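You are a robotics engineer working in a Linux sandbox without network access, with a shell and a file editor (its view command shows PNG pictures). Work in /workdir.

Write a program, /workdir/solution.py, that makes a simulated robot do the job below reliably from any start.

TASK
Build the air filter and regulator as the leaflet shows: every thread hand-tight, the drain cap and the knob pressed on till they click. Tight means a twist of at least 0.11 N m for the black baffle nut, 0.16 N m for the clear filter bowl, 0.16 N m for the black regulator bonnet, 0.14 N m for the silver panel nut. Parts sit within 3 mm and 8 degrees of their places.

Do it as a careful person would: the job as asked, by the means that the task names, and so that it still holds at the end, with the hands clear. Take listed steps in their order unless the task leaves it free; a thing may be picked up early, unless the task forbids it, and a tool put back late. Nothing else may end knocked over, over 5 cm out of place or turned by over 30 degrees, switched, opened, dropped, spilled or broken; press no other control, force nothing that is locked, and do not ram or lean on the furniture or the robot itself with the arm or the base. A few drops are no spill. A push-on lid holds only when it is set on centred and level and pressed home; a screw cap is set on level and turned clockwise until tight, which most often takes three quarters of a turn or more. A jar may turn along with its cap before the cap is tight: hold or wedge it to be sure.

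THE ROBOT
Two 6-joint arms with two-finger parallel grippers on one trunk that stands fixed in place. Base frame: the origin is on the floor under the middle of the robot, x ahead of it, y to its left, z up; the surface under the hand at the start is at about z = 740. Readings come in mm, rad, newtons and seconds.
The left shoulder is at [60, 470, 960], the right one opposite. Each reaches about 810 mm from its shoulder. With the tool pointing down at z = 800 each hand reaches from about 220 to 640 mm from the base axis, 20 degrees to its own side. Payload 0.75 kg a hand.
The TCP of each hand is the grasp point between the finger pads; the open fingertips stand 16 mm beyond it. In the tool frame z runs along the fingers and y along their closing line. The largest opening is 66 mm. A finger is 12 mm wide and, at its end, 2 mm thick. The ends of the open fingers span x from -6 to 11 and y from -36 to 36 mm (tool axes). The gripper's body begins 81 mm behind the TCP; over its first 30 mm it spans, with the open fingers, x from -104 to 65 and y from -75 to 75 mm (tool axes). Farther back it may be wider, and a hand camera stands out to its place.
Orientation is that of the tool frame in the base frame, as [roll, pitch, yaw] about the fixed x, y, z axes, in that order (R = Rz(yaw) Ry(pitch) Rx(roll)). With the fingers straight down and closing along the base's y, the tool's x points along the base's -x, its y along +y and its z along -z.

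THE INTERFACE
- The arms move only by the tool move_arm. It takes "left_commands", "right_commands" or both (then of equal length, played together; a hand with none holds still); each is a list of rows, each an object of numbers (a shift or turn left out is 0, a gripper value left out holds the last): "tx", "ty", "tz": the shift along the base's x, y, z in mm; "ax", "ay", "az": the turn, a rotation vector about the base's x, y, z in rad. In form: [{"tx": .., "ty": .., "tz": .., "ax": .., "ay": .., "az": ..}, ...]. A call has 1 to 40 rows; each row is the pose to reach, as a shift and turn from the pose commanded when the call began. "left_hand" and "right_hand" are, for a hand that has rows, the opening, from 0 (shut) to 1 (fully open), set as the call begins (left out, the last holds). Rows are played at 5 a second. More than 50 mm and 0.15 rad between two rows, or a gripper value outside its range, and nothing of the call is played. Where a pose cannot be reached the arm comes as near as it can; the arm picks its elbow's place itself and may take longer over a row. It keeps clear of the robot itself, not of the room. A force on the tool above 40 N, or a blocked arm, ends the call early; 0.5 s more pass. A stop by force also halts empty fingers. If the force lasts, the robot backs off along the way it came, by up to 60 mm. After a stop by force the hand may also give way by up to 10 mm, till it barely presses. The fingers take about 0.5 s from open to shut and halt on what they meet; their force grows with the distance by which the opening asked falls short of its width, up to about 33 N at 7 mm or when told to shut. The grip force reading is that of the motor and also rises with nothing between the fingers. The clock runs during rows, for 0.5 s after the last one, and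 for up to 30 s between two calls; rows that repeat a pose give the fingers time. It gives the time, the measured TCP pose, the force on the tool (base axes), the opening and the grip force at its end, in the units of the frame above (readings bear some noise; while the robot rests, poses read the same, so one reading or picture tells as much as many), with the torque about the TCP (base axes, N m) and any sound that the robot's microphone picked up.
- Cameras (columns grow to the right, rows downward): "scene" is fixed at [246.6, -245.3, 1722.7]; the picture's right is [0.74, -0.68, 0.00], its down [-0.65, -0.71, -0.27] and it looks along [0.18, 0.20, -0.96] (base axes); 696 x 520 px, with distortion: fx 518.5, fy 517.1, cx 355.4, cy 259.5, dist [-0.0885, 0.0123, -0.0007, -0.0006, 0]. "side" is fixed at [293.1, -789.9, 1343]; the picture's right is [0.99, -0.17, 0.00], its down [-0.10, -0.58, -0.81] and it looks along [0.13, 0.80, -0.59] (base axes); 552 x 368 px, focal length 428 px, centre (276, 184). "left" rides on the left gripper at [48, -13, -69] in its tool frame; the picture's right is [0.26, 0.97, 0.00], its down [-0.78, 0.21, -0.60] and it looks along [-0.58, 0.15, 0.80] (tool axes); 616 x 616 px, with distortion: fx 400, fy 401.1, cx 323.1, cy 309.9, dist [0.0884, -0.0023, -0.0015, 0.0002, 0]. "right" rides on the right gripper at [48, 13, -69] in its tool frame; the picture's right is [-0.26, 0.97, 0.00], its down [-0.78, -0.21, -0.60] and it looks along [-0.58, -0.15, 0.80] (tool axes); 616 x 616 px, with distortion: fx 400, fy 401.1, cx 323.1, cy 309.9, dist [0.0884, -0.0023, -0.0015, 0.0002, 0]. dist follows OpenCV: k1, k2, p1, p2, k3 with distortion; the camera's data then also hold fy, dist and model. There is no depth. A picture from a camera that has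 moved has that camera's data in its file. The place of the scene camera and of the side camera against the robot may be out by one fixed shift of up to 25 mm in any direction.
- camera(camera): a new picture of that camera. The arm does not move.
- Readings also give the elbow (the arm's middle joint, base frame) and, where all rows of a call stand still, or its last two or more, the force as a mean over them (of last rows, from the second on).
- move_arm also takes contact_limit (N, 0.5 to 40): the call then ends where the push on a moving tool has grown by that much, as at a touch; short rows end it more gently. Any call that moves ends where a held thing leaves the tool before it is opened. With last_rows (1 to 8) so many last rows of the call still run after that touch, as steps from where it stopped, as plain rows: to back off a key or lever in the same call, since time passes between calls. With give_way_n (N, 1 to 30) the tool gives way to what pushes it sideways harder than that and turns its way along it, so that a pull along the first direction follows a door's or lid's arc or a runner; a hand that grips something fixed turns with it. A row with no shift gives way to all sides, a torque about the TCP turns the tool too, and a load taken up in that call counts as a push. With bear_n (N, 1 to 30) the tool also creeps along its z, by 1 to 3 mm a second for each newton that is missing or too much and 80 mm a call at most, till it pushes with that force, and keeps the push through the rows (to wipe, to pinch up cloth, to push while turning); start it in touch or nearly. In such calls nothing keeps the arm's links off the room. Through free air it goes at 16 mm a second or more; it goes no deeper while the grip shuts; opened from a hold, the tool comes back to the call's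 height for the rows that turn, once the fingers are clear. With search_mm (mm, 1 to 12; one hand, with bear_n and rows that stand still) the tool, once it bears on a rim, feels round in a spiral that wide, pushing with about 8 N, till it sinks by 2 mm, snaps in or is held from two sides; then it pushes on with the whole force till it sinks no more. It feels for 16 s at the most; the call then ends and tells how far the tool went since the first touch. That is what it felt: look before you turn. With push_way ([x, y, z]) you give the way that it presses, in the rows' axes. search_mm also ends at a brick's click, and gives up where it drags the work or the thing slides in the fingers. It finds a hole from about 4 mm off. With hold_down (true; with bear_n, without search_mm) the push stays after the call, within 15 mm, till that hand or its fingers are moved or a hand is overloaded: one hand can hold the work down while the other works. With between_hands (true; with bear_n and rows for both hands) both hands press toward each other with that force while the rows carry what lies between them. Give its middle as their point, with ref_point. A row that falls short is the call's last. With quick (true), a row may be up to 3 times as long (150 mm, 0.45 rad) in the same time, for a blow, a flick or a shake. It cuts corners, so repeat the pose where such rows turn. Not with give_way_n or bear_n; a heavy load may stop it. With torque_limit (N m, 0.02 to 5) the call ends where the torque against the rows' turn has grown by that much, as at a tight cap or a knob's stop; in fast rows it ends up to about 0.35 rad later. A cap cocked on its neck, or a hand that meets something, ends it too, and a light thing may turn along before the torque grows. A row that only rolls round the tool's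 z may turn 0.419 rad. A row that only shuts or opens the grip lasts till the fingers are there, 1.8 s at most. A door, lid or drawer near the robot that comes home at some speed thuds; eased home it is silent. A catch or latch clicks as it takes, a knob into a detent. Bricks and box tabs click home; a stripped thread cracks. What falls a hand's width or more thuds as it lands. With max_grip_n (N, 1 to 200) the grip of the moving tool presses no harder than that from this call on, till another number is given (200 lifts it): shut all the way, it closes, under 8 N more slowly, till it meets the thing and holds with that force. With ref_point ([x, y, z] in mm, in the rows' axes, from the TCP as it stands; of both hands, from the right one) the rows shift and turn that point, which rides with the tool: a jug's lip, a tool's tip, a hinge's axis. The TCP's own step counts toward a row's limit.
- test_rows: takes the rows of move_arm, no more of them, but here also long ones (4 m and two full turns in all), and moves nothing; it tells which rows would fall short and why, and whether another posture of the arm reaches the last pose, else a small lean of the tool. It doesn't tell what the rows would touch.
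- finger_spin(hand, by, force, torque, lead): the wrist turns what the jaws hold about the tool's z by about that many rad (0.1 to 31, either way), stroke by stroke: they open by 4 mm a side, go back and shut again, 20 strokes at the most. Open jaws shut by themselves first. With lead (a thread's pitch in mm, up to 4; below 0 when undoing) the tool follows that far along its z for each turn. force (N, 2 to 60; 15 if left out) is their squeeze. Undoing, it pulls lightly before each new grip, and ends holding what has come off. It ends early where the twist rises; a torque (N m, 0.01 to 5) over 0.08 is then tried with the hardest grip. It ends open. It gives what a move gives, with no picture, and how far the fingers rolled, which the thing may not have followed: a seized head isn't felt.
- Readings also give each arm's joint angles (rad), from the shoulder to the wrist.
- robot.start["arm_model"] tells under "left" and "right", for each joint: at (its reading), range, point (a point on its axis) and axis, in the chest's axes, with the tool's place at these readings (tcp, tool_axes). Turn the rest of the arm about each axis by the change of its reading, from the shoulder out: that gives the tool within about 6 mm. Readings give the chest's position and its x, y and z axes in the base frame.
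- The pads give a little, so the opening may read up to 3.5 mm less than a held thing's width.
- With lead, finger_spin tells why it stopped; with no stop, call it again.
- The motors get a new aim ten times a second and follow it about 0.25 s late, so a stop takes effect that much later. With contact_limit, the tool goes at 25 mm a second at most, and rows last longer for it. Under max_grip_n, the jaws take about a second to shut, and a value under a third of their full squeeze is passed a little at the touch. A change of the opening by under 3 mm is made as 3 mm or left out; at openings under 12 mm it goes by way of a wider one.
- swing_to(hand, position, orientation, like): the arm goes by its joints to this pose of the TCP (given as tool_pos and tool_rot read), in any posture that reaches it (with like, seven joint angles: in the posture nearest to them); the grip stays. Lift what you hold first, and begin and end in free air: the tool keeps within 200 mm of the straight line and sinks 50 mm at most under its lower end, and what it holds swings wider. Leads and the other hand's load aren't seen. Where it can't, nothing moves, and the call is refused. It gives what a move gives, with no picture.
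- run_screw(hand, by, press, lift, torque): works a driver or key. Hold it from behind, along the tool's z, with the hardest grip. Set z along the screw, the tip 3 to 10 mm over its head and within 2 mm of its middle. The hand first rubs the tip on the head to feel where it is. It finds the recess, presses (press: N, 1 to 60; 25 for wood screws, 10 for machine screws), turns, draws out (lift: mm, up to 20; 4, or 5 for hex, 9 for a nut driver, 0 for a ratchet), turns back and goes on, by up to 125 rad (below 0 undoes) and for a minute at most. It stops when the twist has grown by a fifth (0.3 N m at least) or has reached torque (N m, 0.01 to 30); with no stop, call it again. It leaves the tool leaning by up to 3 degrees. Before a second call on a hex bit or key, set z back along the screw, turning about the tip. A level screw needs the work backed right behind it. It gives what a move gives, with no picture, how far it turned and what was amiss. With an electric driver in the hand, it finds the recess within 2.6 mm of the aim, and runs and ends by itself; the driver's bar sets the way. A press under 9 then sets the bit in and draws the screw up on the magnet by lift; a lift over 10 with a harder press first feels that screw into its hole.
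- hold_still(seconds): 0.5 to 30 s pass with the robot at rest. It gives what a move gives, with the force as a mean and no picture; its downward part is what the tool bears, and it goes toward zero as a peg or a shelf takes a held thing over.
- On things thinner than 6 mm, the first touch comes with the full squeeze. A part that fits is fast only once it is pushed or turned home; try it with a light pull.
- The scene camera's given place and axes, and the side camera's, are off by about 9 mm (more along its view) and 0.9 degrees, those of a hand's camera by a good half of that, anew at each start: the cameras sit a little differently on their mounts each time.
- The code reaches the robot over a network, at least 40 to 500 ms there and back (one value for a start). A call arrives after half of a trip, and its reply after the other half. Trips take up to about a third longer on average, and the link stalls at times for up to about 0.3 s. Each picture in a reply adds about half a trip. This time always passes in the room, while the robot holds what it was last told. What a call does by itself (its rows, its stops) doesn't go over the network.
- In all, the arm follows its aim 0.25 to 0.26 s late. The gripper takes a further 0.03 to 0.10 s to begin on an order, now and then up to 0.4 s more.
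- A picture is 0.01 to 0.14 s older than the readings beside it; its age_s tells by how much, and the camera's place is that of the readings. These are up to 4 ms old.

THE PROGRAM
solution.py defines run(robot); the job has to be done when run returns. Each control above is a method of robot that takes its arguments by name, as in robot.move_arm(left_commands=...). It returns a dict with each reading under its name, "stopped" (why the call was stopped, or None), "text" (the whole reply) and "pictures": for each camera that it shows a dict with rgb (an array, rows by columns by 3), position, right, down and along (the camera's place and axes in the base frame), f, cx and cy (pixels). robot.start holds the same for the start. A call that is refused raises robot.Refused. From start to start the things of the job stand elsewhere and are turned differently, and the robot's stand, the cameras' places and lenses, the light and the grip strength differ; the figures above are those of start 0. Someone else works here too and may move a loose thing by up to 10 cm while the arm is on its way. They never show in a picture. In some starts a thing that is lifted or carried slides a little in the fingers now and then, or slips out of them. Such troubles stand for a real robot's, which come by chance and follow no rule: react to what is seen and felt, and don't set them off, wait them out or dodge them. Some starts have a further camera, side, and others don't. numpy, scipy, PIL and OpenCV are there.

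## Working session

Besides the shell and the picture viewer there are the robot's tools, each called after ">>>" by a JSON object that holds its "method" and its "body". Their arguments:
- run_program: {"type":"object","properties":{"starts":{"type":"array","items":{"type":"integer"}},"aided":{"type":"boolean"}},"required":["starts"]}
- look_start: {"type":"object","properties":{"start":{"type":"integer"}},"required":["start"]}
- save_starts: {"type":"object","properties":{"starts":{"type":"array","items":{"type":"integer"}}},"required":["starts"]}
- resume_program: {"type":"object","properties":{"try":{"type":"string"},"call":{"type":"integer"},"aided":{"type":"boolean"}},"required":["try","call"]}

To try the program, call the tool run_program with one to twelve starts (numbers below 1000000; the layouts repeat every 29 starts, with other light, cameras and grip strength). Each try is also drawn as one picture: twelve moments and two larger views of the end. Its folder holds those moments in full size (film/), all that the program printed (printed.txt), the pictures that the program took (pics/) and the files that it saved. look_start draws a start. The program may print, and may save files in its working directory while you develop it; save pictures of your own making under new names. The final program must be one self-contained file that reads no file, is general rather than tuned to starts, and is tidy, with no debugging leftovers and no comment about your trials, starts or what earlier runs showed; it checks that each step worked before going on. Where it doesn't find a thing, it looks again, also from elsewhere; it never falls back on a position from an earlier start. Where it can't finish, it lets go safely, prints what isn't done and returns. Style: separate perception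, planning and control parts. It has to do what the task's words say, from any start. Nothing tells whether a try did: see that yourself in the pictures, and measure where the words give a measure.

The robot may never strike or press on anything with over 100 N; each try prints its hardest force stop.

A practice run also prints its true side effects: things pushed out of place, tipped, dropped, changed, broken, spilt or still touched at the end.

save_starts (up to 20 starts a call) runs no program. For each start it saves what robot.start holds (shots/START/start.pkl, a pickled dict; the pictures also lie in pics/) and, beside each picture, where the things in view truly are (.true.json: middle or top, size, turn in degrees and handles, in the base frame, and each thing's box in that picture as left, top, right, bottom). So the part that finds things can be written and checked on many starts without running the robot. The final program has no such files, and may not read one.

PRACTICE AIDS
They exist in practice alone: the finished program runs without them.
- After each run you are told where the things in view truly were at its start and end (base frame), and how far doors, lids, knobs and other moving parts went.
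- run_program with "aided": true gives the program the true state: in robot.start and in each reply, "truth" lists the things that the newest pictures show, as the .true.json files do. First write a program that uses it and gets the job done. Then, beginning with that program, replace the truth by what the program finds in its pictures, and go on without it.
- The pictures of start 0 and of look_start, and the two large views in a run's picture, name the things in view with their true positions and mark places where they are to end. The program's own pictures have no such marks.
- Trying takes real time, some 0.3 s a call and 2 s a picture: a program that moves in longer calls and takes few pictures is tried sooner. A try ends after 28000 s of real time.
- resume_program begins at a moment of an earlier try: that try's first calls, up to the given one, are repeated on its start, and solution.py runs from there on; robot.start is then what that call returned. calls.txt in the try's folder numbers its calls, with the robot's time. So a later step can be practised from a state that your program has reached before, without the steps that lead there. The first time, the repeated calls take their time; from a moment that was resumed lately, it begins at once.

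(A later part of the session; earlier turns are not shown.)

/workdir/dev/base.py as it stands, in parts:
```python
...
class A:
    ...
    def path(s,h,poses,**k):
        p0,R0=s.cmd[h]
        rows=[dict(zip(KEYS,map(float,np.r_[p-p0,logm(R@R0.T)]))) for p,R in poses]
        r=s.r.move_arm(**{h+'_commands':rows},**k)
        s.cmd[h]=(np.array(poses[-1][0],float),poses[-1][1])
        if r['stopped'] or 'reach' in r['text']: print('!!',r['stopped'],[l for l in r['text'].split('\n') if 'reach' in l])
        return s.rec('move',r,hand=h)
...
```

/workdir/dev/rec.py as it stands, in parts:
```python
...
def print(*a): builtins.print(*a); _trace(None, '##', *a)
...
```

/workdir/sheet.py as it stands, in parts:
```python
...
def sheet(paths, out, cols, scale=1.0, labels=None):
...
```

>>> {"method": "run_program", "body": {"starts": [87,88,89,90,91,92,93,94,95]}}

```text
start 87: the program ran to its end; ended at 2065 s after 1179 calls; force stops 0; side effects: none; picture: runs/043_start87/film.png
truly, at the start (base frame, mm): red bowl seal middle [345.0, 70.0, 761.0], turned -90.0 degrees; white swirl vane middle [345.0, 150.0, 758.0], turned -90.0 degrees; bronze filter element middle [345.0, 225.0, 768.0], turned -90.0 degrees; black bowl guard middle [465.0, 225.0, 782.0], turned -90.0 degrees; small valve spring middle [379.0, -295.0, 763.0], turned -123.0 degrees; brass poppet middle [414.0, -179.0, 767.0], turned 104.0 degrees; white valve seat middle [345.0, -350.0, 763.0], turned -90.0 degrees; black diaphragm middle [285.0, -377.0, 755.0], turned -58.0 degrees; green main spring middle [308.0, -112.0, 768.0], turned 42.0 degrees; steel spring button middle [562.0, -354.0, 759.0], turned 127.0 degrees; black baffle nut middle [423.0, 87.0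, 759.0], turned -124.0 degrees; clear filter bowl middle [540.0, 140.0, 800.0], turned -90.0 degrees; orange drain cap middle [430.0, 145.0, 759.0], turned -90.0 degrees; black regulator bonnet middle [499.0, -386.0, 778.0], turned -69.0 degrees; silver panel nut middle [631.0, -289.0, 745.0], turned -159.0 degrees; blue adjusting knob middle [587.0, -120.0, 767.0], turned -140.0 degrees
truly, at the end (base frame, mm): red bowl seal middle [490.0, -17.0, 805.0], turned -127.0 degrees; white swirl vane middle [490.0, -16.0, 822.0], turned -127.0 degrees; bronze filter element middle [490.0, -16.0, 844.0], turned -152.0 degrees; black bowl guard middle [490.0, -17.0, 832.0], turned -142.0 degrees; brass poppet middle [491.0, -112.0, 832.0], turned 65.0 degrees; green main spring middle [491.0, -113.0, 859.0], turned 33.0 degrees; steel spring button middle [491.0, -112.0, 876.0], turned 145.0 degrees; black baffle nut middle [490.0, -17.0, 867.0], turned -172.0 degrees; clear filter bowl middle [490.0, -17.0, 855.0], turned -110.0 degrees; orange drain cap middle [490.0, -17.0, 901.0], turned -124.0 degrees; black regulator bonnet middle [490.0, -113.0, 847.0], turned -132.0 degrees; silver panel nut middle [490.0, -113.0, 856.0], turned -139.0 degrees; blue adjusting knob middle [490.0, -113.0, 880.0], turned -179.0 degrees
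Setback, brass poppet: stopped in row 6 (right hand): the held thing left the tool; the commanded pose is now the measured one
All parts are home.

start 88: the program ran to its end; ended at 1919 s after 1131 calls; force stops 0; side effects: none; picture: runs/043_start88/film.png
truly, at the start (base frame, mm): red bowl seal middle [345.0, 170.0, 761.0], turned -90.0 degrees; white swirl vane middle [345.0, 250.0, 758.0], turned -90.0 degrees; bronze filter element middle [345.0, 325.0, 768.0], turned -90.0 degrees; black bowl guard middle [465.0, 325.0, 782.0], turned -90.0 degrees; small valve spring middle [420.0, -84.0, 763.0], turned 77.0 degrees; brass poppet middle [305.0, -144.0, 767.0], turned -13.0 degrees; white valve seat middle [345.0, -250.0, 763.0], turned -90.0 degrees; black diaphragm middle [288.0, -240.0, 757.0], turned -82.0 degrees; green main spring middle [468.0, -244.0, 768.0], turned -4.0 degrees; steel spring button middle [281.0, -297.0, 747.0], turned -134.0 degrees; black baffle nut middle [409.0, 191.0, 759.0], turned 95.0 degrees; clear filter bowl middle [540.0, 240.0, 800.0], turned -90.0 degrees; orange drain cap middle [430.0, 245.0, 759.0], turned -90.0 degrees; black regulator bonnet middle [567.0, -356.0, 766.0], turned -77.0 degrees; silver panel nut middle [619.0, -222.0, 745.0], turned -101.0 degrees; blue adjusting knob middle [521.0, -142.0, 767.0], turned -176.0 degrees
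truly, at the end (base frame, mm): red bowl seal middle [490.0, 82.0, 804.0], turned -96.0 degrees; white swirl vane middle [490.0, 83.0, 822.0], turned -100.0 degrees; bronze filter element middle [490.0, 83.0, 844.0], turned -120.0 degrees; black bowl guard middle [490.0, 83.0, 832.0], turned -115.0 degrees; brass poppet middle [490.0, -14.0, 832.0], turned -43.0 degrees; white valve seat middle [490.0, -15.0, 827.0], turned -29.0 degrees; black diaphragm middle [490.0, -15.0, 846.0], turned 151.0 degrees; steel spring button middle [489.0, -15.0, 876.0], turned 122.0 degrees; black baffle nut middle [490.0, 82.0, 867.0], turned 82.0 degrees; clear filter bowl middle [490.0, 82.0, 855.0], turned -100.0 degrees; orange drain cap middle [490.0, 82.0, 901.0], turned -111.0 degrees; black regulator bonnet middle [490.0, -14.0, 847.0], turned 113.0 degrees; silver panel nut middle [490.0, -14.0, 856.0], turned -55.0 degrees; blue adjusting knob middle [490.0, -14.0, 880.0], turned -157.0 degrees
All parts are home.

start 89: the program ran to its end; ended at 2244 s after 1369 calls; force stops 0; side effects: none; picture: runs/043_start89/film.png
truly, at the start (base frame, mm): red bowl seal middle [345.0, 170.0, 761.0], turned -90.0 degrees; white swirl vane middle [345.0, 250.0, 758.0], turned -90.0 degrees; bronze filter element middle [345.0, 325.0, 768.0], turned -90.0 degrees; black bowl guard middle [465.0, 325.0, 782.0], turned -90.0 degrees; small valve spring middle [284.0, -164.0, 746.0], turned 89.0 degrees; brass poppet middle [324.0, -42.0, 767.0], turned 110.0 degrees; white valve seat middle [345.0, -250.0, 763.0], turned -90.0 degrees; black diaphragm middle [303.0, 69.0, 759.0], turned 176.0 degrees; green main spring middle [316.0, 14.0, 768.0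], turned -68.0 degrees; steel spring button middle [410.0, -227.0, 759.0], turned 86.0 degrees; black baffle nut middle [319.0, 376.0, 755.0], turned 75.0 degrees; clear filter bowl middle [540.0, 240.0, 800.0], turned -90.0 degrees; orange drain cap middle [430.0, 245.0, 759.0], turned -90.0 degrees; black regulator bonnet middle [510.0, -253.0, 778.0], turned -146.0 degrees; silver panel nut middle [633.0, -104.0, 745.0], turned 137.0 degrees; blue adjusting knob middle [550.0, -135.0, 767.0], turned -141.0 degrees
truly, at the end (base frame, mm): red bowl seal middle [491.0, 85.0, 804.0], turned -106.0 degrees; white swirl vane middle [490.0, 85.0, 822.0], turned -89.0 degrees; bronze filter element middle [489.0, 84.0, 844.0], turned -58.0 degrees; black bowl guard middle [492.0, 84.0, 832.0], turned -99.0 degrees; small valve spring middle [491.0, -12.0, 815.0], turned -94.0 degrees; brass poppet middle [491.0, -11.0, 832.0], turned 100.0 degrees; white valve seat middle [491.0, -12.0, 827.0], turned -31.0 degrees; black diaphragm middle [491.0, -12.0, 846.0], turned 157.0 degrees; green main spring middle [491.0, -12.0, 859.0], turned -80.0 degrees; steel spring button middle [491.0, -12.0, 876.0], turned 145.0 degrees; black baffle nut middle [490.0, 84.0, 867.0], turned -67.0 degrees; clear filter bowl middle [490.0, 84.0, 855.0], turned -99.0 degrees; orange drain cap middle [490.0, 84.0, 901.0], turned -100.0 degrees; black regulator bonnet middle [491.0, -12.0, 847.0], turned -156.0 degrees; silver panel nut middle [491.0, -12.0, 856.0], turned 156.0 degrees; blue adjusting knob middle [491.0, -12.0, 880.0], turned -137.0 degrees
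Setback, small valve spring: it does not go on
Setback, red bowl seal: stopped in row 7 (right hand): the held thing left the tool; the commanded pose is now the measured one
All parts are home.

start 90: the program ran to its end; ended at 2493 s after 1095 calls; force stops 0; side effects: none; picture: runs/043_start90/film.png
truly, at the start (base frame, mm): red bowl seal middle [345.0, 20.0, 761.0], turned -90.0 degrees; white swirl vane middle [345.0, 100.0, 758.0], turned -90.0 degrees; bronze filter element middle [345.0, 175.0, 768.0], turned -90.0 degrees; black bowl guard middle [465.0, 175.0, 782.0], turned -90.0 degrees; small valve spring middle [317.0, -275.0, 763.0], turned -166.0 degrees; brass poppet middle [376.0, -194.0, 767.0], turned 30.0 degrees; white valve seat middle [345.0, -400.0, 763.0], turned -90.0 degrees; black diaphragm middle [440.0, -250.0, 759.0], turned -90.0 degrees; green main spring middle [430.0, -325.0, 768.0], turned -90.0 degrees; steel spring button middle [425.0, -400.0, 759.0], turned -90.0 degrees; black baffle nut middle [281.0, -106.0, 754.0], turned -33.0 degrees; clear filter bowl middle [540.0, 90.0, 800.0], turned -90.0 degrees; orange drain cap middle [430.0, 95.0, 759.0], turned -90.0 degrees; black regulator bonnet middle [495.0, -457.0, 767.0], turned -20.0 degrees; silver panel nut middle [610.0, -184.0, 752.0], turned 151.0 degrees; blue adjusting knob middle [591.0, -282.0, 767.0], turned -114.0 degrees
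truly, at the end (base frame, mm): red bowl seal middle [490.0, -67.0, 804.0], turned -37.0 degrees; white swirl vane middle [491.0, -66.0, 822.0], turned -124.0 degrees; bronze filter element middle [490.0, -67.0, 844.0], turned -30.0 degrees; black bowl guard middle [491.0, -67.0, 832.0], turned -67.0 degrees; white valve seat middle [490.0, -163.0, 827.0], turned -62.0 degrees; black diaphragm middle [490.0, -162.0, 846.0], turned -89.0 degrees; green main spring middle [490.0, -162.0, 859.0], turned -80.0 degrees; steel spring button middle [490.0, -163.0, 876.0], turned -64.0 degrees; clear filter bowl middle [491.0, -67.0, 855.0], turned -90.0 degrees; orange drain cap middle [491.0, -67.0, 901.0], turned -111.0 degrees; black regulator bonnet middle [490.0, -163.0, 847.0], turned 154.0 degrees; silver panel nut middle [490.0, -163.0, 856.0], turned 152.0 degrees; blue adjusting knob middle [490.0, -163.0, 880.0], turned -105.0 degrees; filter regulator body middle [490.0, -115.0, 811.0], turned -90.0 degrees; filter parts board middle [445.0, -115.0, 751.0], turned -90.0 degrees
Setback, white swirl vane: it is not where it was
All parts are home.

start 91: the program ran to its end; ended at 2055 s after 1173 calls; force stops 0; side effects: none; picture: runs/043_start91/film.png
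truly, at the start (base frame, mm): red bowl seal middle [295.0, 120.0, 761.0], turned -90.0 degrees; white swirl vane middle [295.0, 200.0, 758.0], turned -90.0 degrees; bronze filter element middle [295.0, 275.0, 768.0], turned -90.0 degrees; black bowl guard middle [415.0, 275.0, 782.0], turned -90.0 degrees; small valve spring middle [270.0, -90.0, 763.0], turned -1.0 degrees; brass poppet middle [338.0, -157.0, 767.0], turned 93.0 degrees; white valve seat middle [295.0, -300.0, 763.0], turned -90.0 degrees; black diaphragm middle [557.0, 77.0, 755.0], turned 56.0 degrees; green main spring middle [380.0, -225.0, 768.0], turned -90.0 degrees; steel spring button middle [432.0, -329.0, 759.0], turned 100.0 degrees; black baffle nut middle [445.0, 114.0, 759.0], turned -81.0 degrees; clear filter bowl middle [490.0, 190.0, 800.0], turned -90.0 degrees; orange drain cap middle [380.0, 195.0, 759.0], turned -90.0 degrees; black regulator bonnet middle [485.0, -300.0, 796.0], turned -90.0 degrees; silver panel nut middle [571.0, -260.0, 745.0], turned 95.0 degrees; blue adjusting knob middle [558.0, -68.0, 763.0], turned 160.0 degrees
truly, at the end (base frame, mm): red bowl seal middle [440.0, 33.0, 804.0], turned -101.0 degrees; white swirl vane middle [440.0, 33.0, 822.0], turned -89.0 degrees; bronze filter element middle [440.0, 33.0, 844.0], turned -60.0 degrees; black bowl guard middle [441.0, 34.0, 832.0], turned -97.0 degrees; small valve spring middle [441.0, -63.0, 815.0], turned -109.0 degrees; brass poppet middle [441.0, -64.0, 832.0], turned 87.0 degrees; white valve seat middle [442.0, -64.0, 827.0], turned -70.0 degrees; black diaphragm middle [442.0, -64.0, 846.0], turned 2.0 degrees; green main spring middle [441.0, -63.0, 859.0], turned 34.0 degrees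; steel spring button middle [442.0, -63.0, 876.0], turned 106.0 degrees; black baffle nut middle [441.0, 33.0, 867.0], turned -62.0 degrees; clear filter bowl middle [441.0, 33.0, 855.0], turned -100.0 degrees; orange drain cap middle [441.0, 33.0, 901.0], turned -91.0 degrees; black regulator bonnet middle [441.0, -63.0, 847.0], turned -59.0 degrees; silver panel nut middle [441.0, -63.0, 856.0], turned 29.0 degrees; blue adjusting knob middle [441.0, -63.0, 880.0], turned 164.0 degrees
Setback, brass poppet: stopped in row 10 (right hand): the held thing left the tool; the commanded pose is now the measured one
Setback, green main spring: stopped in row 4 (right hand): the held thing left the tool; the commanded pose is now the measured one
All parts are home.

start 92: the program ran to its end; ended at 2075 s after 866 calls; force stops 0; side effects: none; picture: runs/043_start92/film.png
truly, at the start (base frame, mm): red bowl seal middle [395.0, 120.0, 761.0], turned -90.0 degrees; white swirl vane middle [395.0, 200.0, 758.0], turned -90.0 degrees; bronze filter element middle [395.0, 275.0, 768.0], turned -90.0 degrees; black bowl guard middle [515.0, 275.0, 782.0], turned -90.0 degrees; small valve spring middle [335.0, -169.0, 751.0], turned 162.0 degrees; brass poppet middle [362.0, -112.0, 767.0], turned 38.0 degrees; white valve seat middle [395.0, -300.0, 763.0], turned -90.0 degrees; black diaphragm middle [458.0, -315.0, 759.0], turned 50.0 degrees; green main spring middle [410.0, -250.0, 768.0], turned 81.0 degrees; steel spring button middle [624.0, -333.0, 759.0], turned 24.0 degrees; black baffle nut middle [490.0, 120.0, 759.0], turned -90.0 degrees; clear filter bowl middle [590.0, 190.0, 800.0], turned -90.0 degrees; orange drain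 cap middle [480.0, 195.0, 759.0], turned -90.0 degrees; black regulator bonnet middle [549.0, -316.0, 778.0], turned 175.0 degrees; silver panel nut middle [631.0, -18.0, 757.0], turned -81.0 degrees; blue adjusting knob middle [669.0, -275.0, 755.0], turned -179.0 degrees
truly, at the end (base frame, mm): red bowl seal middle [540.0, 33.0, 804.0], turned -57.0 degrees; white swirl vane middle [540.0, 33.0, 822.0], turned -130.0 degrees; bronze filter element middle [540.0, 34.0, 844.0], turned -142.0 degrees; black bowl guard middle [515.0, 275.0, 782.0], turned -90.0 degrees; small valve spring middle [540.0, -62.0, 815.0], turned -172.0 degrees; brass poppet middle [540.0, -62.0, 832.0], turned 57.0 degrees; white valve seat middle [540.0, -62.0, 827.0], turned -120.0 degrees; black diaphragm middle [540.0, -63.0, 846.0], turned 100.0 degrees; green main spring middle [539.0, -62.0, 859.0], turned 51.0 degrees; steel spring button middle [479.0, -96.0, 759.0], turned 57.0 degrees; black baffle nut middle [540.0, 33.0, 867.0], turned -122.0 degrees; clear filter bowl middle [590.0, 190.0, 800.0], turned -90.0 degrees; orange drain cap middle [480.0, 195.0, 759.0], turned -90.0 degrees; black regulator bonnet middle [548.0, -321.0, 778.0], turned -98.0 degrees; silver panel nut middle [425.0, -80.0, 757.0], turned -126.0 degrees; blue adjusting knob middle [669.0, -275.0, 755.0], turned -179.0 degrees
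Setback, steel spring button: stopped in row 9 (right hand): the held thing left the tool; the commanded pose is now the measured one
Setback, steel spring button: the fingers did not get hold of it
Setback, steel spring button: stopped in row 7 (right hand): the held thing left the tool; the commanded pose is now the measured one
Setback, steel spring button: it does not show between the fingers
Setback, steel spring button: the fingers did not get hold of it
Setback, steel spring button: the fingers did not get hold of it
Setback, steel spring button: the fingers did not get hold of it
Setback, steel spring button: the fingers did not get hold of it
Stopped: gave up on: steel spring button
Not done: steel spring button, black regulator bonnet, clear filter bowl, silver panel nut, black bowl guard, blue adjusting knob, orange drain cap

start 93: the program ran to its end; ended at 2195 s after 1297 calls; force stops 0; side effects: none; picture: runs/043_start93/film.png
truly, at the start (base frame, mm): red bowl seal middle [395.0, 170.0, 761.0], turned -90.0 degrees; white swirl vane middle [395.0, 250.0, 758.0], turned -90.0 degrees; bronze filter element middle [395.0, 325.0, 768.0], turned -90.0 degrees; black bowl guard middle [515.0, 325.0, 782.0], turned -90.0 degrees; small valve spring middle [446.0, -103.0, 763.0], turned 146.0 degrees; brass poppet middle [316.0, -128.0, 748.0], turned -99.0 degrees; white valve seat middle [395.0, -250.0, 763.0], turned -90.0 degrees; black diaphragm middle [346.0, 48.0, 759.0], turned 83.0 degrees; green main spring middle [349.0, -243.0, 768.0], turned 116.0 degrees; steel spring button middle [498.0, -256.0, 759.0], turned 150.0 degrees; black baffle nut middle [601.0, 330.0, 759.0], turned -146.0 degrees; clear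 filter bowl middle [590.0, 240.0, 800.0], turned -90.0 degrees; orange drain cap middle [480.0, 245.0, 759.0], turned -90.0 degrees; black regulator bonnet middle [612.0, -260.0, 778.0], turned 34.0 degrees; silver panel nut middle [684.0, -108.0, 745.0], turned -66.0 degrees; blue adjusting knob middle [572.0, -170.0, 767.0], turned -12.0 degrees
truly, at the end (base frame, mm): red bowl seal middle [540.0, 84.0, 804.0], turned -146.0 degrees; white swirl vane middle [540.0, 84.0, 822.0], turned -61.0 degrees; bronze filter element middle [540.0, 84.0, 844.0], turned -75.0 degrees; black bowl guard middle [541.0, 83.0, 832.0], turned -96.0 degrees; small valve spring middle [541.0, -12.0, 815.0], turned 164.0 degrees; brass poppet middle [541.0, -12.0, 832.0], turned 16.0 degrees; white valve seat middle [540.0, -13.0, 827.0], turned -160.0 degrees; black diaphragm middle [541.0, -13.0, 846.0], turned 83.0 degrees; green main spring middle [540.0, -13.0, 859.0], turned 175.0 degrees; steel spring button middle [540.0, -12.0, 876.0], turned -158.0 degrees; black baffle nut middle [541.0, 84.0, 867.0], turned -161.0 degrees; clear filter bowl middle [541.0, 84.0, 855.0], turned -110.0 degrees; orange drain cap middle [541.0, 84.0, 901.0], turned -128.0 degrees; black regulator bonnet middle [541.0, -12.0, 847.0], turned 162.0 degrees; silver panel nut middle [541.0, -12.0, 856.0], turned -54.0 degrees; blue adjusting knob middle [541.0, -12.0, 880.0], turned 21.0 degrees
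Setback, red bowl seal: it did not go home
Setback, green main spring: it is not where it was
All parts are home.

start 94: the program ran to its end; ended at 2089 s after 1172 calls; force stops 0; side effects: none; picture: runs/043_start94/film.png
truly, at the start (base frame, mm): red bowl seal middle [345.0, 120.0, 761.0], turned -90.0 degrees; white swirl vane middle [345.0, 200.0, 758.0], turned -90.0 degrees; bronze filter element middle [345.0, 275.0, 768.0], turned -90.0 degrees; black bowl guard middle [465.0, 275.0, 782.0], turned -90.0 degrees; small valve spring middle [394.0, -213.0, 763.0], turned -26.0 degrees; brass poppet middle [315.0, -137.0, 767.0], turned 52.0 degrees; white valve seat middle [345.0, -300.0, 763.0], turned -90.0 degrees; black diaphragm middle [281.0, -18.0, 754.0], turned 33.0 degrees; green main spring middle [281.0, -301.0, 756.0], turned -32.0 degrees; steel spring button middle [495.0, -306.0, 759.0], turned 127.0 degrees; black baffle nut middle [297.0, 198.0, 759.0], turned 102.0 degrees; clear filter bowl middle [540.0, 190.0, 800.0], turned -90.0 degrees; orange drain cap middle [430.0, 195.0, 759.0], turned -90.0 degrees; black regulator bonnet middle [587.0, -328.0, 778.0], turned -3.0 degrees; silver panel nut middle [624.0, -76.0, 745.0], turned 53.0 degrees; blue adjusting knob middle [477.0, -197.0, 767.0], turned -64.0 degrees
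truly, at the end (base frame, mm): red bowl seal middle [490.0, 33.0, 804.0], turned -112.0 degrees; white swirl vane middle [491.0, 34.0, 822.0], turned -130.0 degrees; bronze filter element middle [491.0, 33.0, 844.0], turned -79.0 degrees; black bowl guard middle [490.0, 33.0, 832.0], turned -88.0 degrees; small valve spring middle [491.0, -62.0, 815.0], turned -28.0 degrees; brass poppet middle [491.0, -62.0, 832.0], turned 58.0 degrees; white valve seat middle [490.0, -62.0, 827.0], turned -39.0 degrees; black diaphragm middle [490.0, -62.0, 846.0], turned -112.0 degrees; green main spring middle [490.0, -62.0, 859.0], turned 28.0 degrees; steel spring button middle [490.0, -62.0, 876.0], turned 146.0 degrees; black baffle nut middle [491.0, 33.0, 867.0], turned 123.0 degrees; clear filter bowl middle [491.0, 33.0, 855.0], turned -110.0 degrees; orange drain cap middle [491.0, 33.0, 901.0], turned -81.0 degrees; black regulator bonnet middle [491.0, -63.0, 847.0], turned 101.0 degrees; silver panel nut middle [491.0, -63.0, 856.0], turned 63.0 degrees; blue adjusting knob middle [491.0, -63.0, 880.0], turned -55.0 degrees
Setback, bronze filter element: it is not where it was
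All parts are home.

start 95: the program ran to its end; ended at 2200 s after 1104 calls; force stops 0; side effects: none; picture: runs/043_start95/film.png
truly, at the start (base frame, mm): red bowl seal middle [345.0, 20.0, 761.0], turned -90.0 degrees; white swirl vane middle [345.0, 100.0, 758.0], turned -90.0 degrees; bronze filter element middle [345.0, 175.0, 768.0], turned -90.0 degrees; black bowl guard middle [465.0, 175.0, 782.0], turned -90.0 degrees; small valve spring middle [352.0, -190.0, 763.0], turned 47.0 degrees; brass poppet middle [272.0, -314.0, 748.0], turned 96.0 degrees; white valve seat middle [345.0, -400.0, 763.0], turned -90.0 degrees; black diaphragm middle [414.0, 14.0, 759.0], turned 0.0 degrees; green main spring middle [433.0, -399.0, 768.0], turned -27.0 degrees; steel spring button middle [300.0, -391.0, 759.0], turned -142.0 degrees; black baffle nut middle [317.0, -48.0, 759.0], turned 29.0 degrees; clear filter bowl middle [540.0, 90.0, 800.0], turned -90.0 degrees; orange drain cap middle [430.0, 95.0, 759.0], turned -90.0 degrees; black regulator bonnet middle [540.0, -444.0, 778.0], turned 178.0 degrees; silver panel nut middle [459.0, -312.0, 757.0], turned -76.0 degrees; blue adjusting knob middle [634.0, -212.0, 755.0], turned 112.0 degrees
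truly, at the end (base frame, mm): red bowl seal middle [490.0, -67.0, 804.0], turned 168.0 degrees; white swirl vane middle [491.0, -67.0, 822.0], turned -110.0 degrees; bronze filter element middle [490.0, -67.0, 844.0], turned -170.0 degrees; black bowl guard middle [490.0, -66.0, 832.0], turned -140.0 degrees; small valve spring middle [490.0, -162.0, 815.0], turned 44.0 degrees; brass poppet middle [490.0, -163.0, 832.0], turned 163.0 degrees; white valve seat middle [490.0, -164.0, 827.0], turned -70.0 degrees; black diaphragm middle [490.0, -162.0, 846.0], turned -21.0 degrees; green main spring middle [490.0, -163.0, 859.0], turned -7.0 degrees; steel spring button middle [490.0, -163.0, 876.0], turned -122.0 degrees; black baffle nut middle [491.0, -67.0, 867.0], turned -1.0 degrees; clear filter bowl middle [491.0, -67.0, 855.0], turned -130.0 degrees; orange drain cap middle [491.0, -67.0, 901.0], turned -111.0 degrees; black regulator bonnet middle [490.0, -163.0, 847.0], turned -158.0 degrees; silver panel nut middle [490.0, -163.0, 856.0], turned -66.0 degrees; blue adjusting knob middle [490.0, -163.0, 880.0], turned 132.0 degrees
All parts are home.
```

```bash
cd /workdir
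ls runs/043_start92 runs/043_start92/pics | head -20; ls runs/043_start92/pics | wc -l; sed -n 1,5p runs/043_start92/calls.txt | cut -c1-300; grep -n "left the tool" runs/043_start*/calls.txt | cut -c1-250
```

```text
runs/043_start92:
calls.txt
film
film.png
pics
printed.txt
solution.py

runs/043_start92/pics:
000_left.json
000_left.png
000_right.json
000_right.png
000_scene.json
000_scene.png
000_side.json
000_side.png
003_scene.json
003_scene.png
005_left.json
484
1 2.3 s swing_to
2 4.2 s swing_to
3 4.8 s camera
4 9.7 s move_arm
5 10.2 s camera
```

View /workdir/runs/043_start92/film.png

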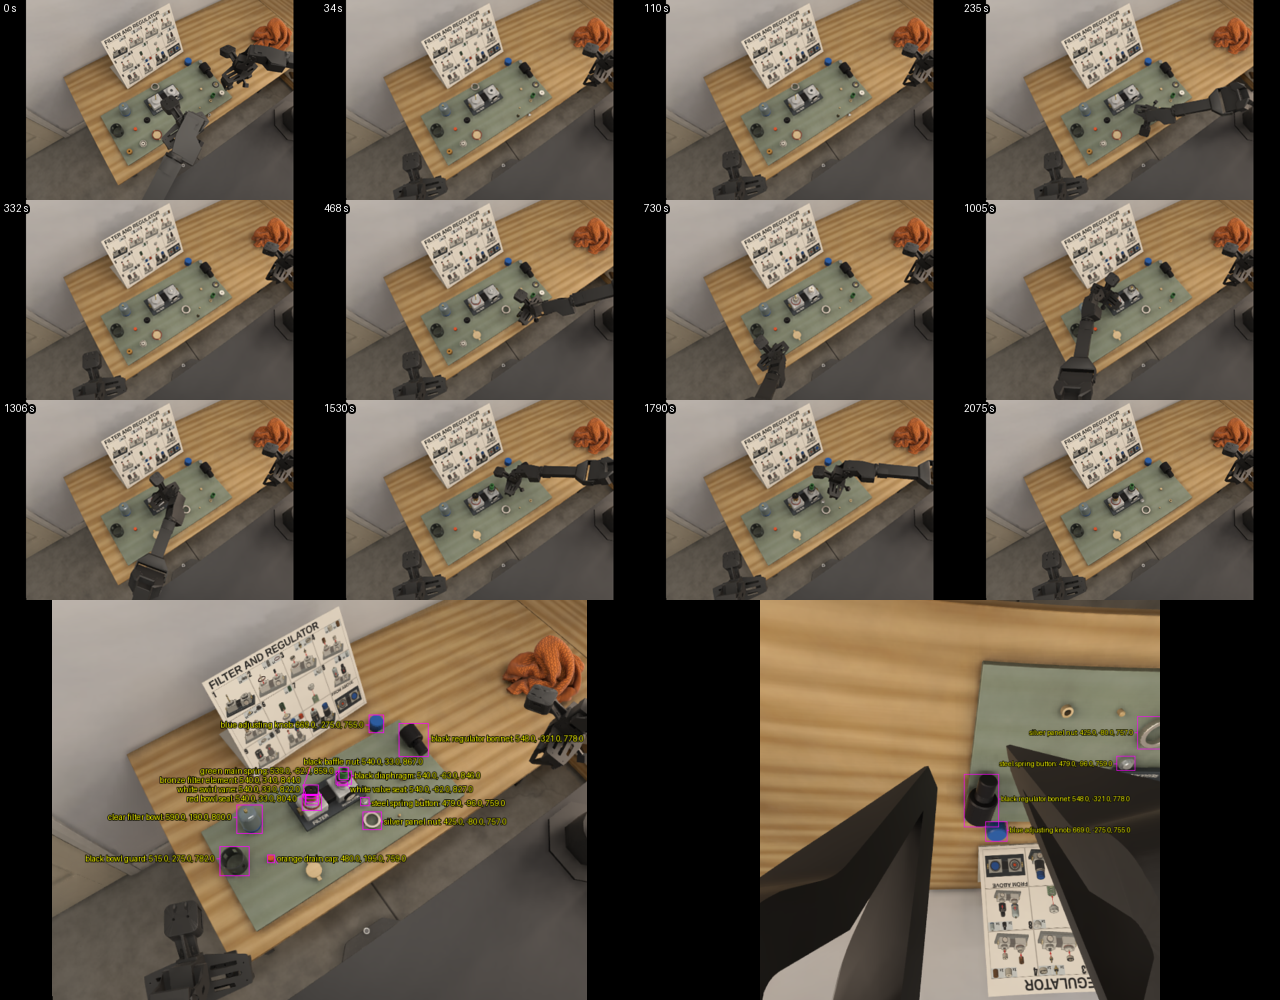

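```bash
cd /workdir && cat sheet.py | head -30; awk '$1>640' runs/043_start92/calls.txt | awk '{printf "%s:%s:%s%s  ", $1,$2,substr($4,1,1), ($5!=""?"*":"")}'; echo; ls runs/043_start92/pics/*.png | sed 's/.*\///' | awk -F_ '$1>640' | tr '\n' ' '; cat runs/043_start92/pics/005_left.json
```

```text
import sys, cv2, numpy as np
def sheet(paths, out, cols, scale=1.0, labels=None):
    ims=[]
    for i,p in enumerate(paths):
        im=cv2.imread(p) if isinstance(p,str) else p
        if im is None: continue
        im=cv2.resize(im,None,fx=scale,fy=scale,interpolation=cv2.INTER_AREA if scale<1 else cv2.INTER_CUBIC)
        lab = labels[i] if labels else (p[-30:] if isinstance(p,str) else str(i))
        cv2.putText(im,lab,(3,14),cv2.FONT_HERSHEY_SIMPLEX,0.45,(0,255,255),1)
        ims.append(im)
    h=max(i.shape[0] for i in ims); w=max(i.shape[1] for i in ims)
    rows=(len(ims)+cols-1)//cols
    S=np.zeros((rows*h,cols*w,3),np.uint8)
    for k,im in enumerate(ims):
        r,c=divmod(k,cols); S[r*h:r*h+im.shape[0],c*w:c*w+im.shape[1]]=im
    cv2.imwrite(out,S)
if __name__=='__main__':
    sheet(sys.argv[4:],sys.argv[1],int(sys.argv[2]),float(sys.argv[3]))
641:1461.2:m  642:1461.7:c  643:1462.5:c  644:1465.0:m  645:1467.1:m  646:1467.6:c  647:1468.3:c  648:1470.9:m  649:1471.4:c  650:1472.2:c  651:1474.7:m  652:1476.3:m  653:1478.7:m  654:1479.2:c  655:1480.0:c  656:1485.1:m  657:1486.3:m  658:1488.0:m  659:1492.4:m  660:1492.9:c  661:1498.0:m  662:1499.6:m  663:1503.4:m  664:1503.9:c  665:1506.3:m  666:1506.8:c  667:1509.0:m  668:1509.5:c  669:1511.5:m  670:1513.9:m  671:1516.3:m  672:1516.8:c  673:1523.7:m  674:1524.2:c  675:1526.7:m  676:1528.8:m  677:1530.4:m  678:1532.8:m  679:1534.8:m  680:1536.4:m  681:1539.5:m  682:1540.0:c  683:1543.6:m  684:1545.2:m  685:1548.8:m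  686:1549.3:c  687:1551.8:m  688:1552.3:c  689:1554.8:m  690:1555.3:c  691:1557.6:m  692:1560.1:m  693:1562.5:m  694:1563.1:c  695:1566.6:m  696:1569.1:m  697:1570.9:m  698:1573.3:m  699:1574.6:s  700:1578.2:m  701:1579.9:m  702:1584.0:m  703:1584.4:c  704:1588.1:m  705:1588.5:c  706:1592.6:m  707:1593.1:c  708:1605.7:m  709:1606.9:s  710:1608.6:m  711:1615.4:m  712:1615.9:c  713:1618.6:m  714:1619.1:c  715:1621.4:m  716:1621.9:c  717:1624.0:m  718:1626.6:m  719:1628.2:m  720:1635.0:m  721:1639.3:m  722:1639.8:c  723:1650.6:m  724:1652.2:m  725:1661.1:m  726:1661.6:c  727:1664.3:m  728:1664.8:c  729:1667.1:m  730:1667.6:c  731:1669.7:m  732:1672.1:m  733:1674.5:m  734:1675.0:c  735:1682.1:m  736:1685.5:m  737:1686.0:c  738:1688.7:m  739:1691.0:m  740:1692.6:m  741:1695.0:m  742:1700.6:m  743:1702.3:m  744:1707.0:m  745:1707.5:c  746:1711.0:m  747:1711.5:c  748:1715.9:m  749:1717.5:m  750:1721.8:m  751:1722.3:c  752:1733.0:m  753:1734.6:m  754:1742.7:m  755:1743.2:c  756:1745.8:m  757:1746.3:c  758:1748.9:m  759:1749.5:c  760:1751.9:m  761:1753.8:m  762:1755.6:m  763:1758.9:m  764:1760.7:m  765:1763.3:m  766:1764.6:s  767:1771.9:m  768:1773.5:m  769:1777.6:m  770:1778.1:c  771:1788.6:m  772:1790.2:m  773:1796.1:m  774:1796.6:c  775:1799.3:m  776:1799.8:c  777:1802.2:m  778:1802.8:c  779:1805.1:m  780:1807.0:m  781:1809.4:m  782:1811.8:m  783:1812.3:c  784:1815.5:m  785:1817.2:m  786:1819.8:m  787:1824.8:m  788:1826.5:m  789:1830.5:m  790:1831.0:c  791:1840.1:m  792:1840.6:c  793:1854.2:m  794:1855.8:m  795:1863.5:m  796:1868.1:m  797:1868.6:c  798:1871.1:m  799:1871.6:c  800:1873.9:m  801:1874.4:c  802:1876.7:m  803:1878.6:m  804:1880.2:m  805:1882.6:m  806:1884.2:m  807:1892.2:m  808:1894.1:m  809:1895.7:m  810:1900.1:m  811:1900.6:c  812:1909.8:m  813:1910.3:c  814:1925.2:m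  815:1926.4:s  816:1928.0:m  817:1934.7:m  818:1935.1:c  819:1938.0:m  820:1938.5:c  821:1940.9:m  822:1941.4:c  823:1943.5:m  824:1945.1:m  825:1947.6:m  826:1949.2:m  827:1956.0:m  828:1960.4:m  829:1960.9:c  830:1968.6:m  831:1969.2:c  832:1980.2:m  833:1981.9:m  834:1986.7:m  835:1987.2:c  836:1989.8:m  837:1990.3:c  838:1992.7:m  839:1993.2:c  840:1995.4:m  841:1997.8:m  842:1999.4:m  843:2001.1:m  844:2006.7:m  845:2008.3:m  846:2012.6:m  847:2013.1:c  848:2020.8:m  849:2021.2:c  850:2032.6:m  851:2034.2:m  852:2042.7:m  853:2043.1:c  854:2045.6:m  855:2046.1:c  856:2048.3:m  857:2048.8:c  858:2051.0:m  859:2052.8:m  860:2054.6:m  861:2056.2:m  862:2058.6:m  863:2060.7:m  864:2062.3:m  865:2071.4:m  866:2074.6:m  
642_left.png 650_left.png 657_left.png 663_left.png 667_right.png 672_left.png 673_right.png 677_right.png 679_right.png 681_right.png 685_right.png 689_right.png 690_left.png 692_right.png 693_left.png 696_right.png 697_left.png 699_right.png 700_left.png 704_left.png 705_right.png 710_right.png 714_right.png 716_right.png 718_right.png 722_right.png 724_right.png 733_right.png 737_right.png 739_right.png 741_right.png 745_right.png 754_right.png 756_right.png 758_right.png 764_left.png 766_left.png 768_left.png 774_right.png 778_right.png 780_right.png 782_right.png 786_right.png 789_right.png 798_left.png 800_left.png 804_right.png 808_right.png 810_right.png 812_right.png 823_right.png 828_right.png 830_right.png 832_right.png 837_right.png 844_right.png 846_right.png 851_right.png 853_right.png 855_right.png 866_right.png 868_right.png 873_left.png 875_left.png 877_left.png 884_right.png 886_right.png 890_right.png 892_right.png 895_right.png 903_right.png 905_right.png 909_right.png 911_right.png 913_right.png {"position": [395.5, 101.0, 1067.3], "right":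 [0.5164, 0.8522, -0.0839], "down": [0.5147, -0.2307, 0.8258], "along": [0.6844, -0.4696, -0.5577], "f": 400.0, "cx": 323.1, "cy": 309.9, "fy": 401.1, "dist": [0.0884, -0.0023, -0.0015, 0.0002, 0], "model": "radial", "age_s": 0.022}
```

```bash
cd /workdir && python3 - <<'E'
exec(open('sheet.py').read().split("if __name__")[0])
import glob,os
fs=sorted(glob.glob('runs/043_start92/pics/*.png'))
fs=[f for f in fs if not os.path.basename(f).startswith('000')]
calls=[l.split()[0] for l in open('runs/043_start92/calls.txt') if 'camera' in l]
print(len(fs),len(calls))
m=dict(zip(map(int,calls),fs))
sel=[c for c in m if c>=660]
print(len(sel))
a=sel[:24]; b=sel[24:]
sheet([m[c] for c in a],'v/a92.png',6,0.42,[str(c) for c in a])
sheet([m[c] for c in b],'v/b92.png',7,0.36,[str(c) for c in b])
E
```

```text
238 238
54
```

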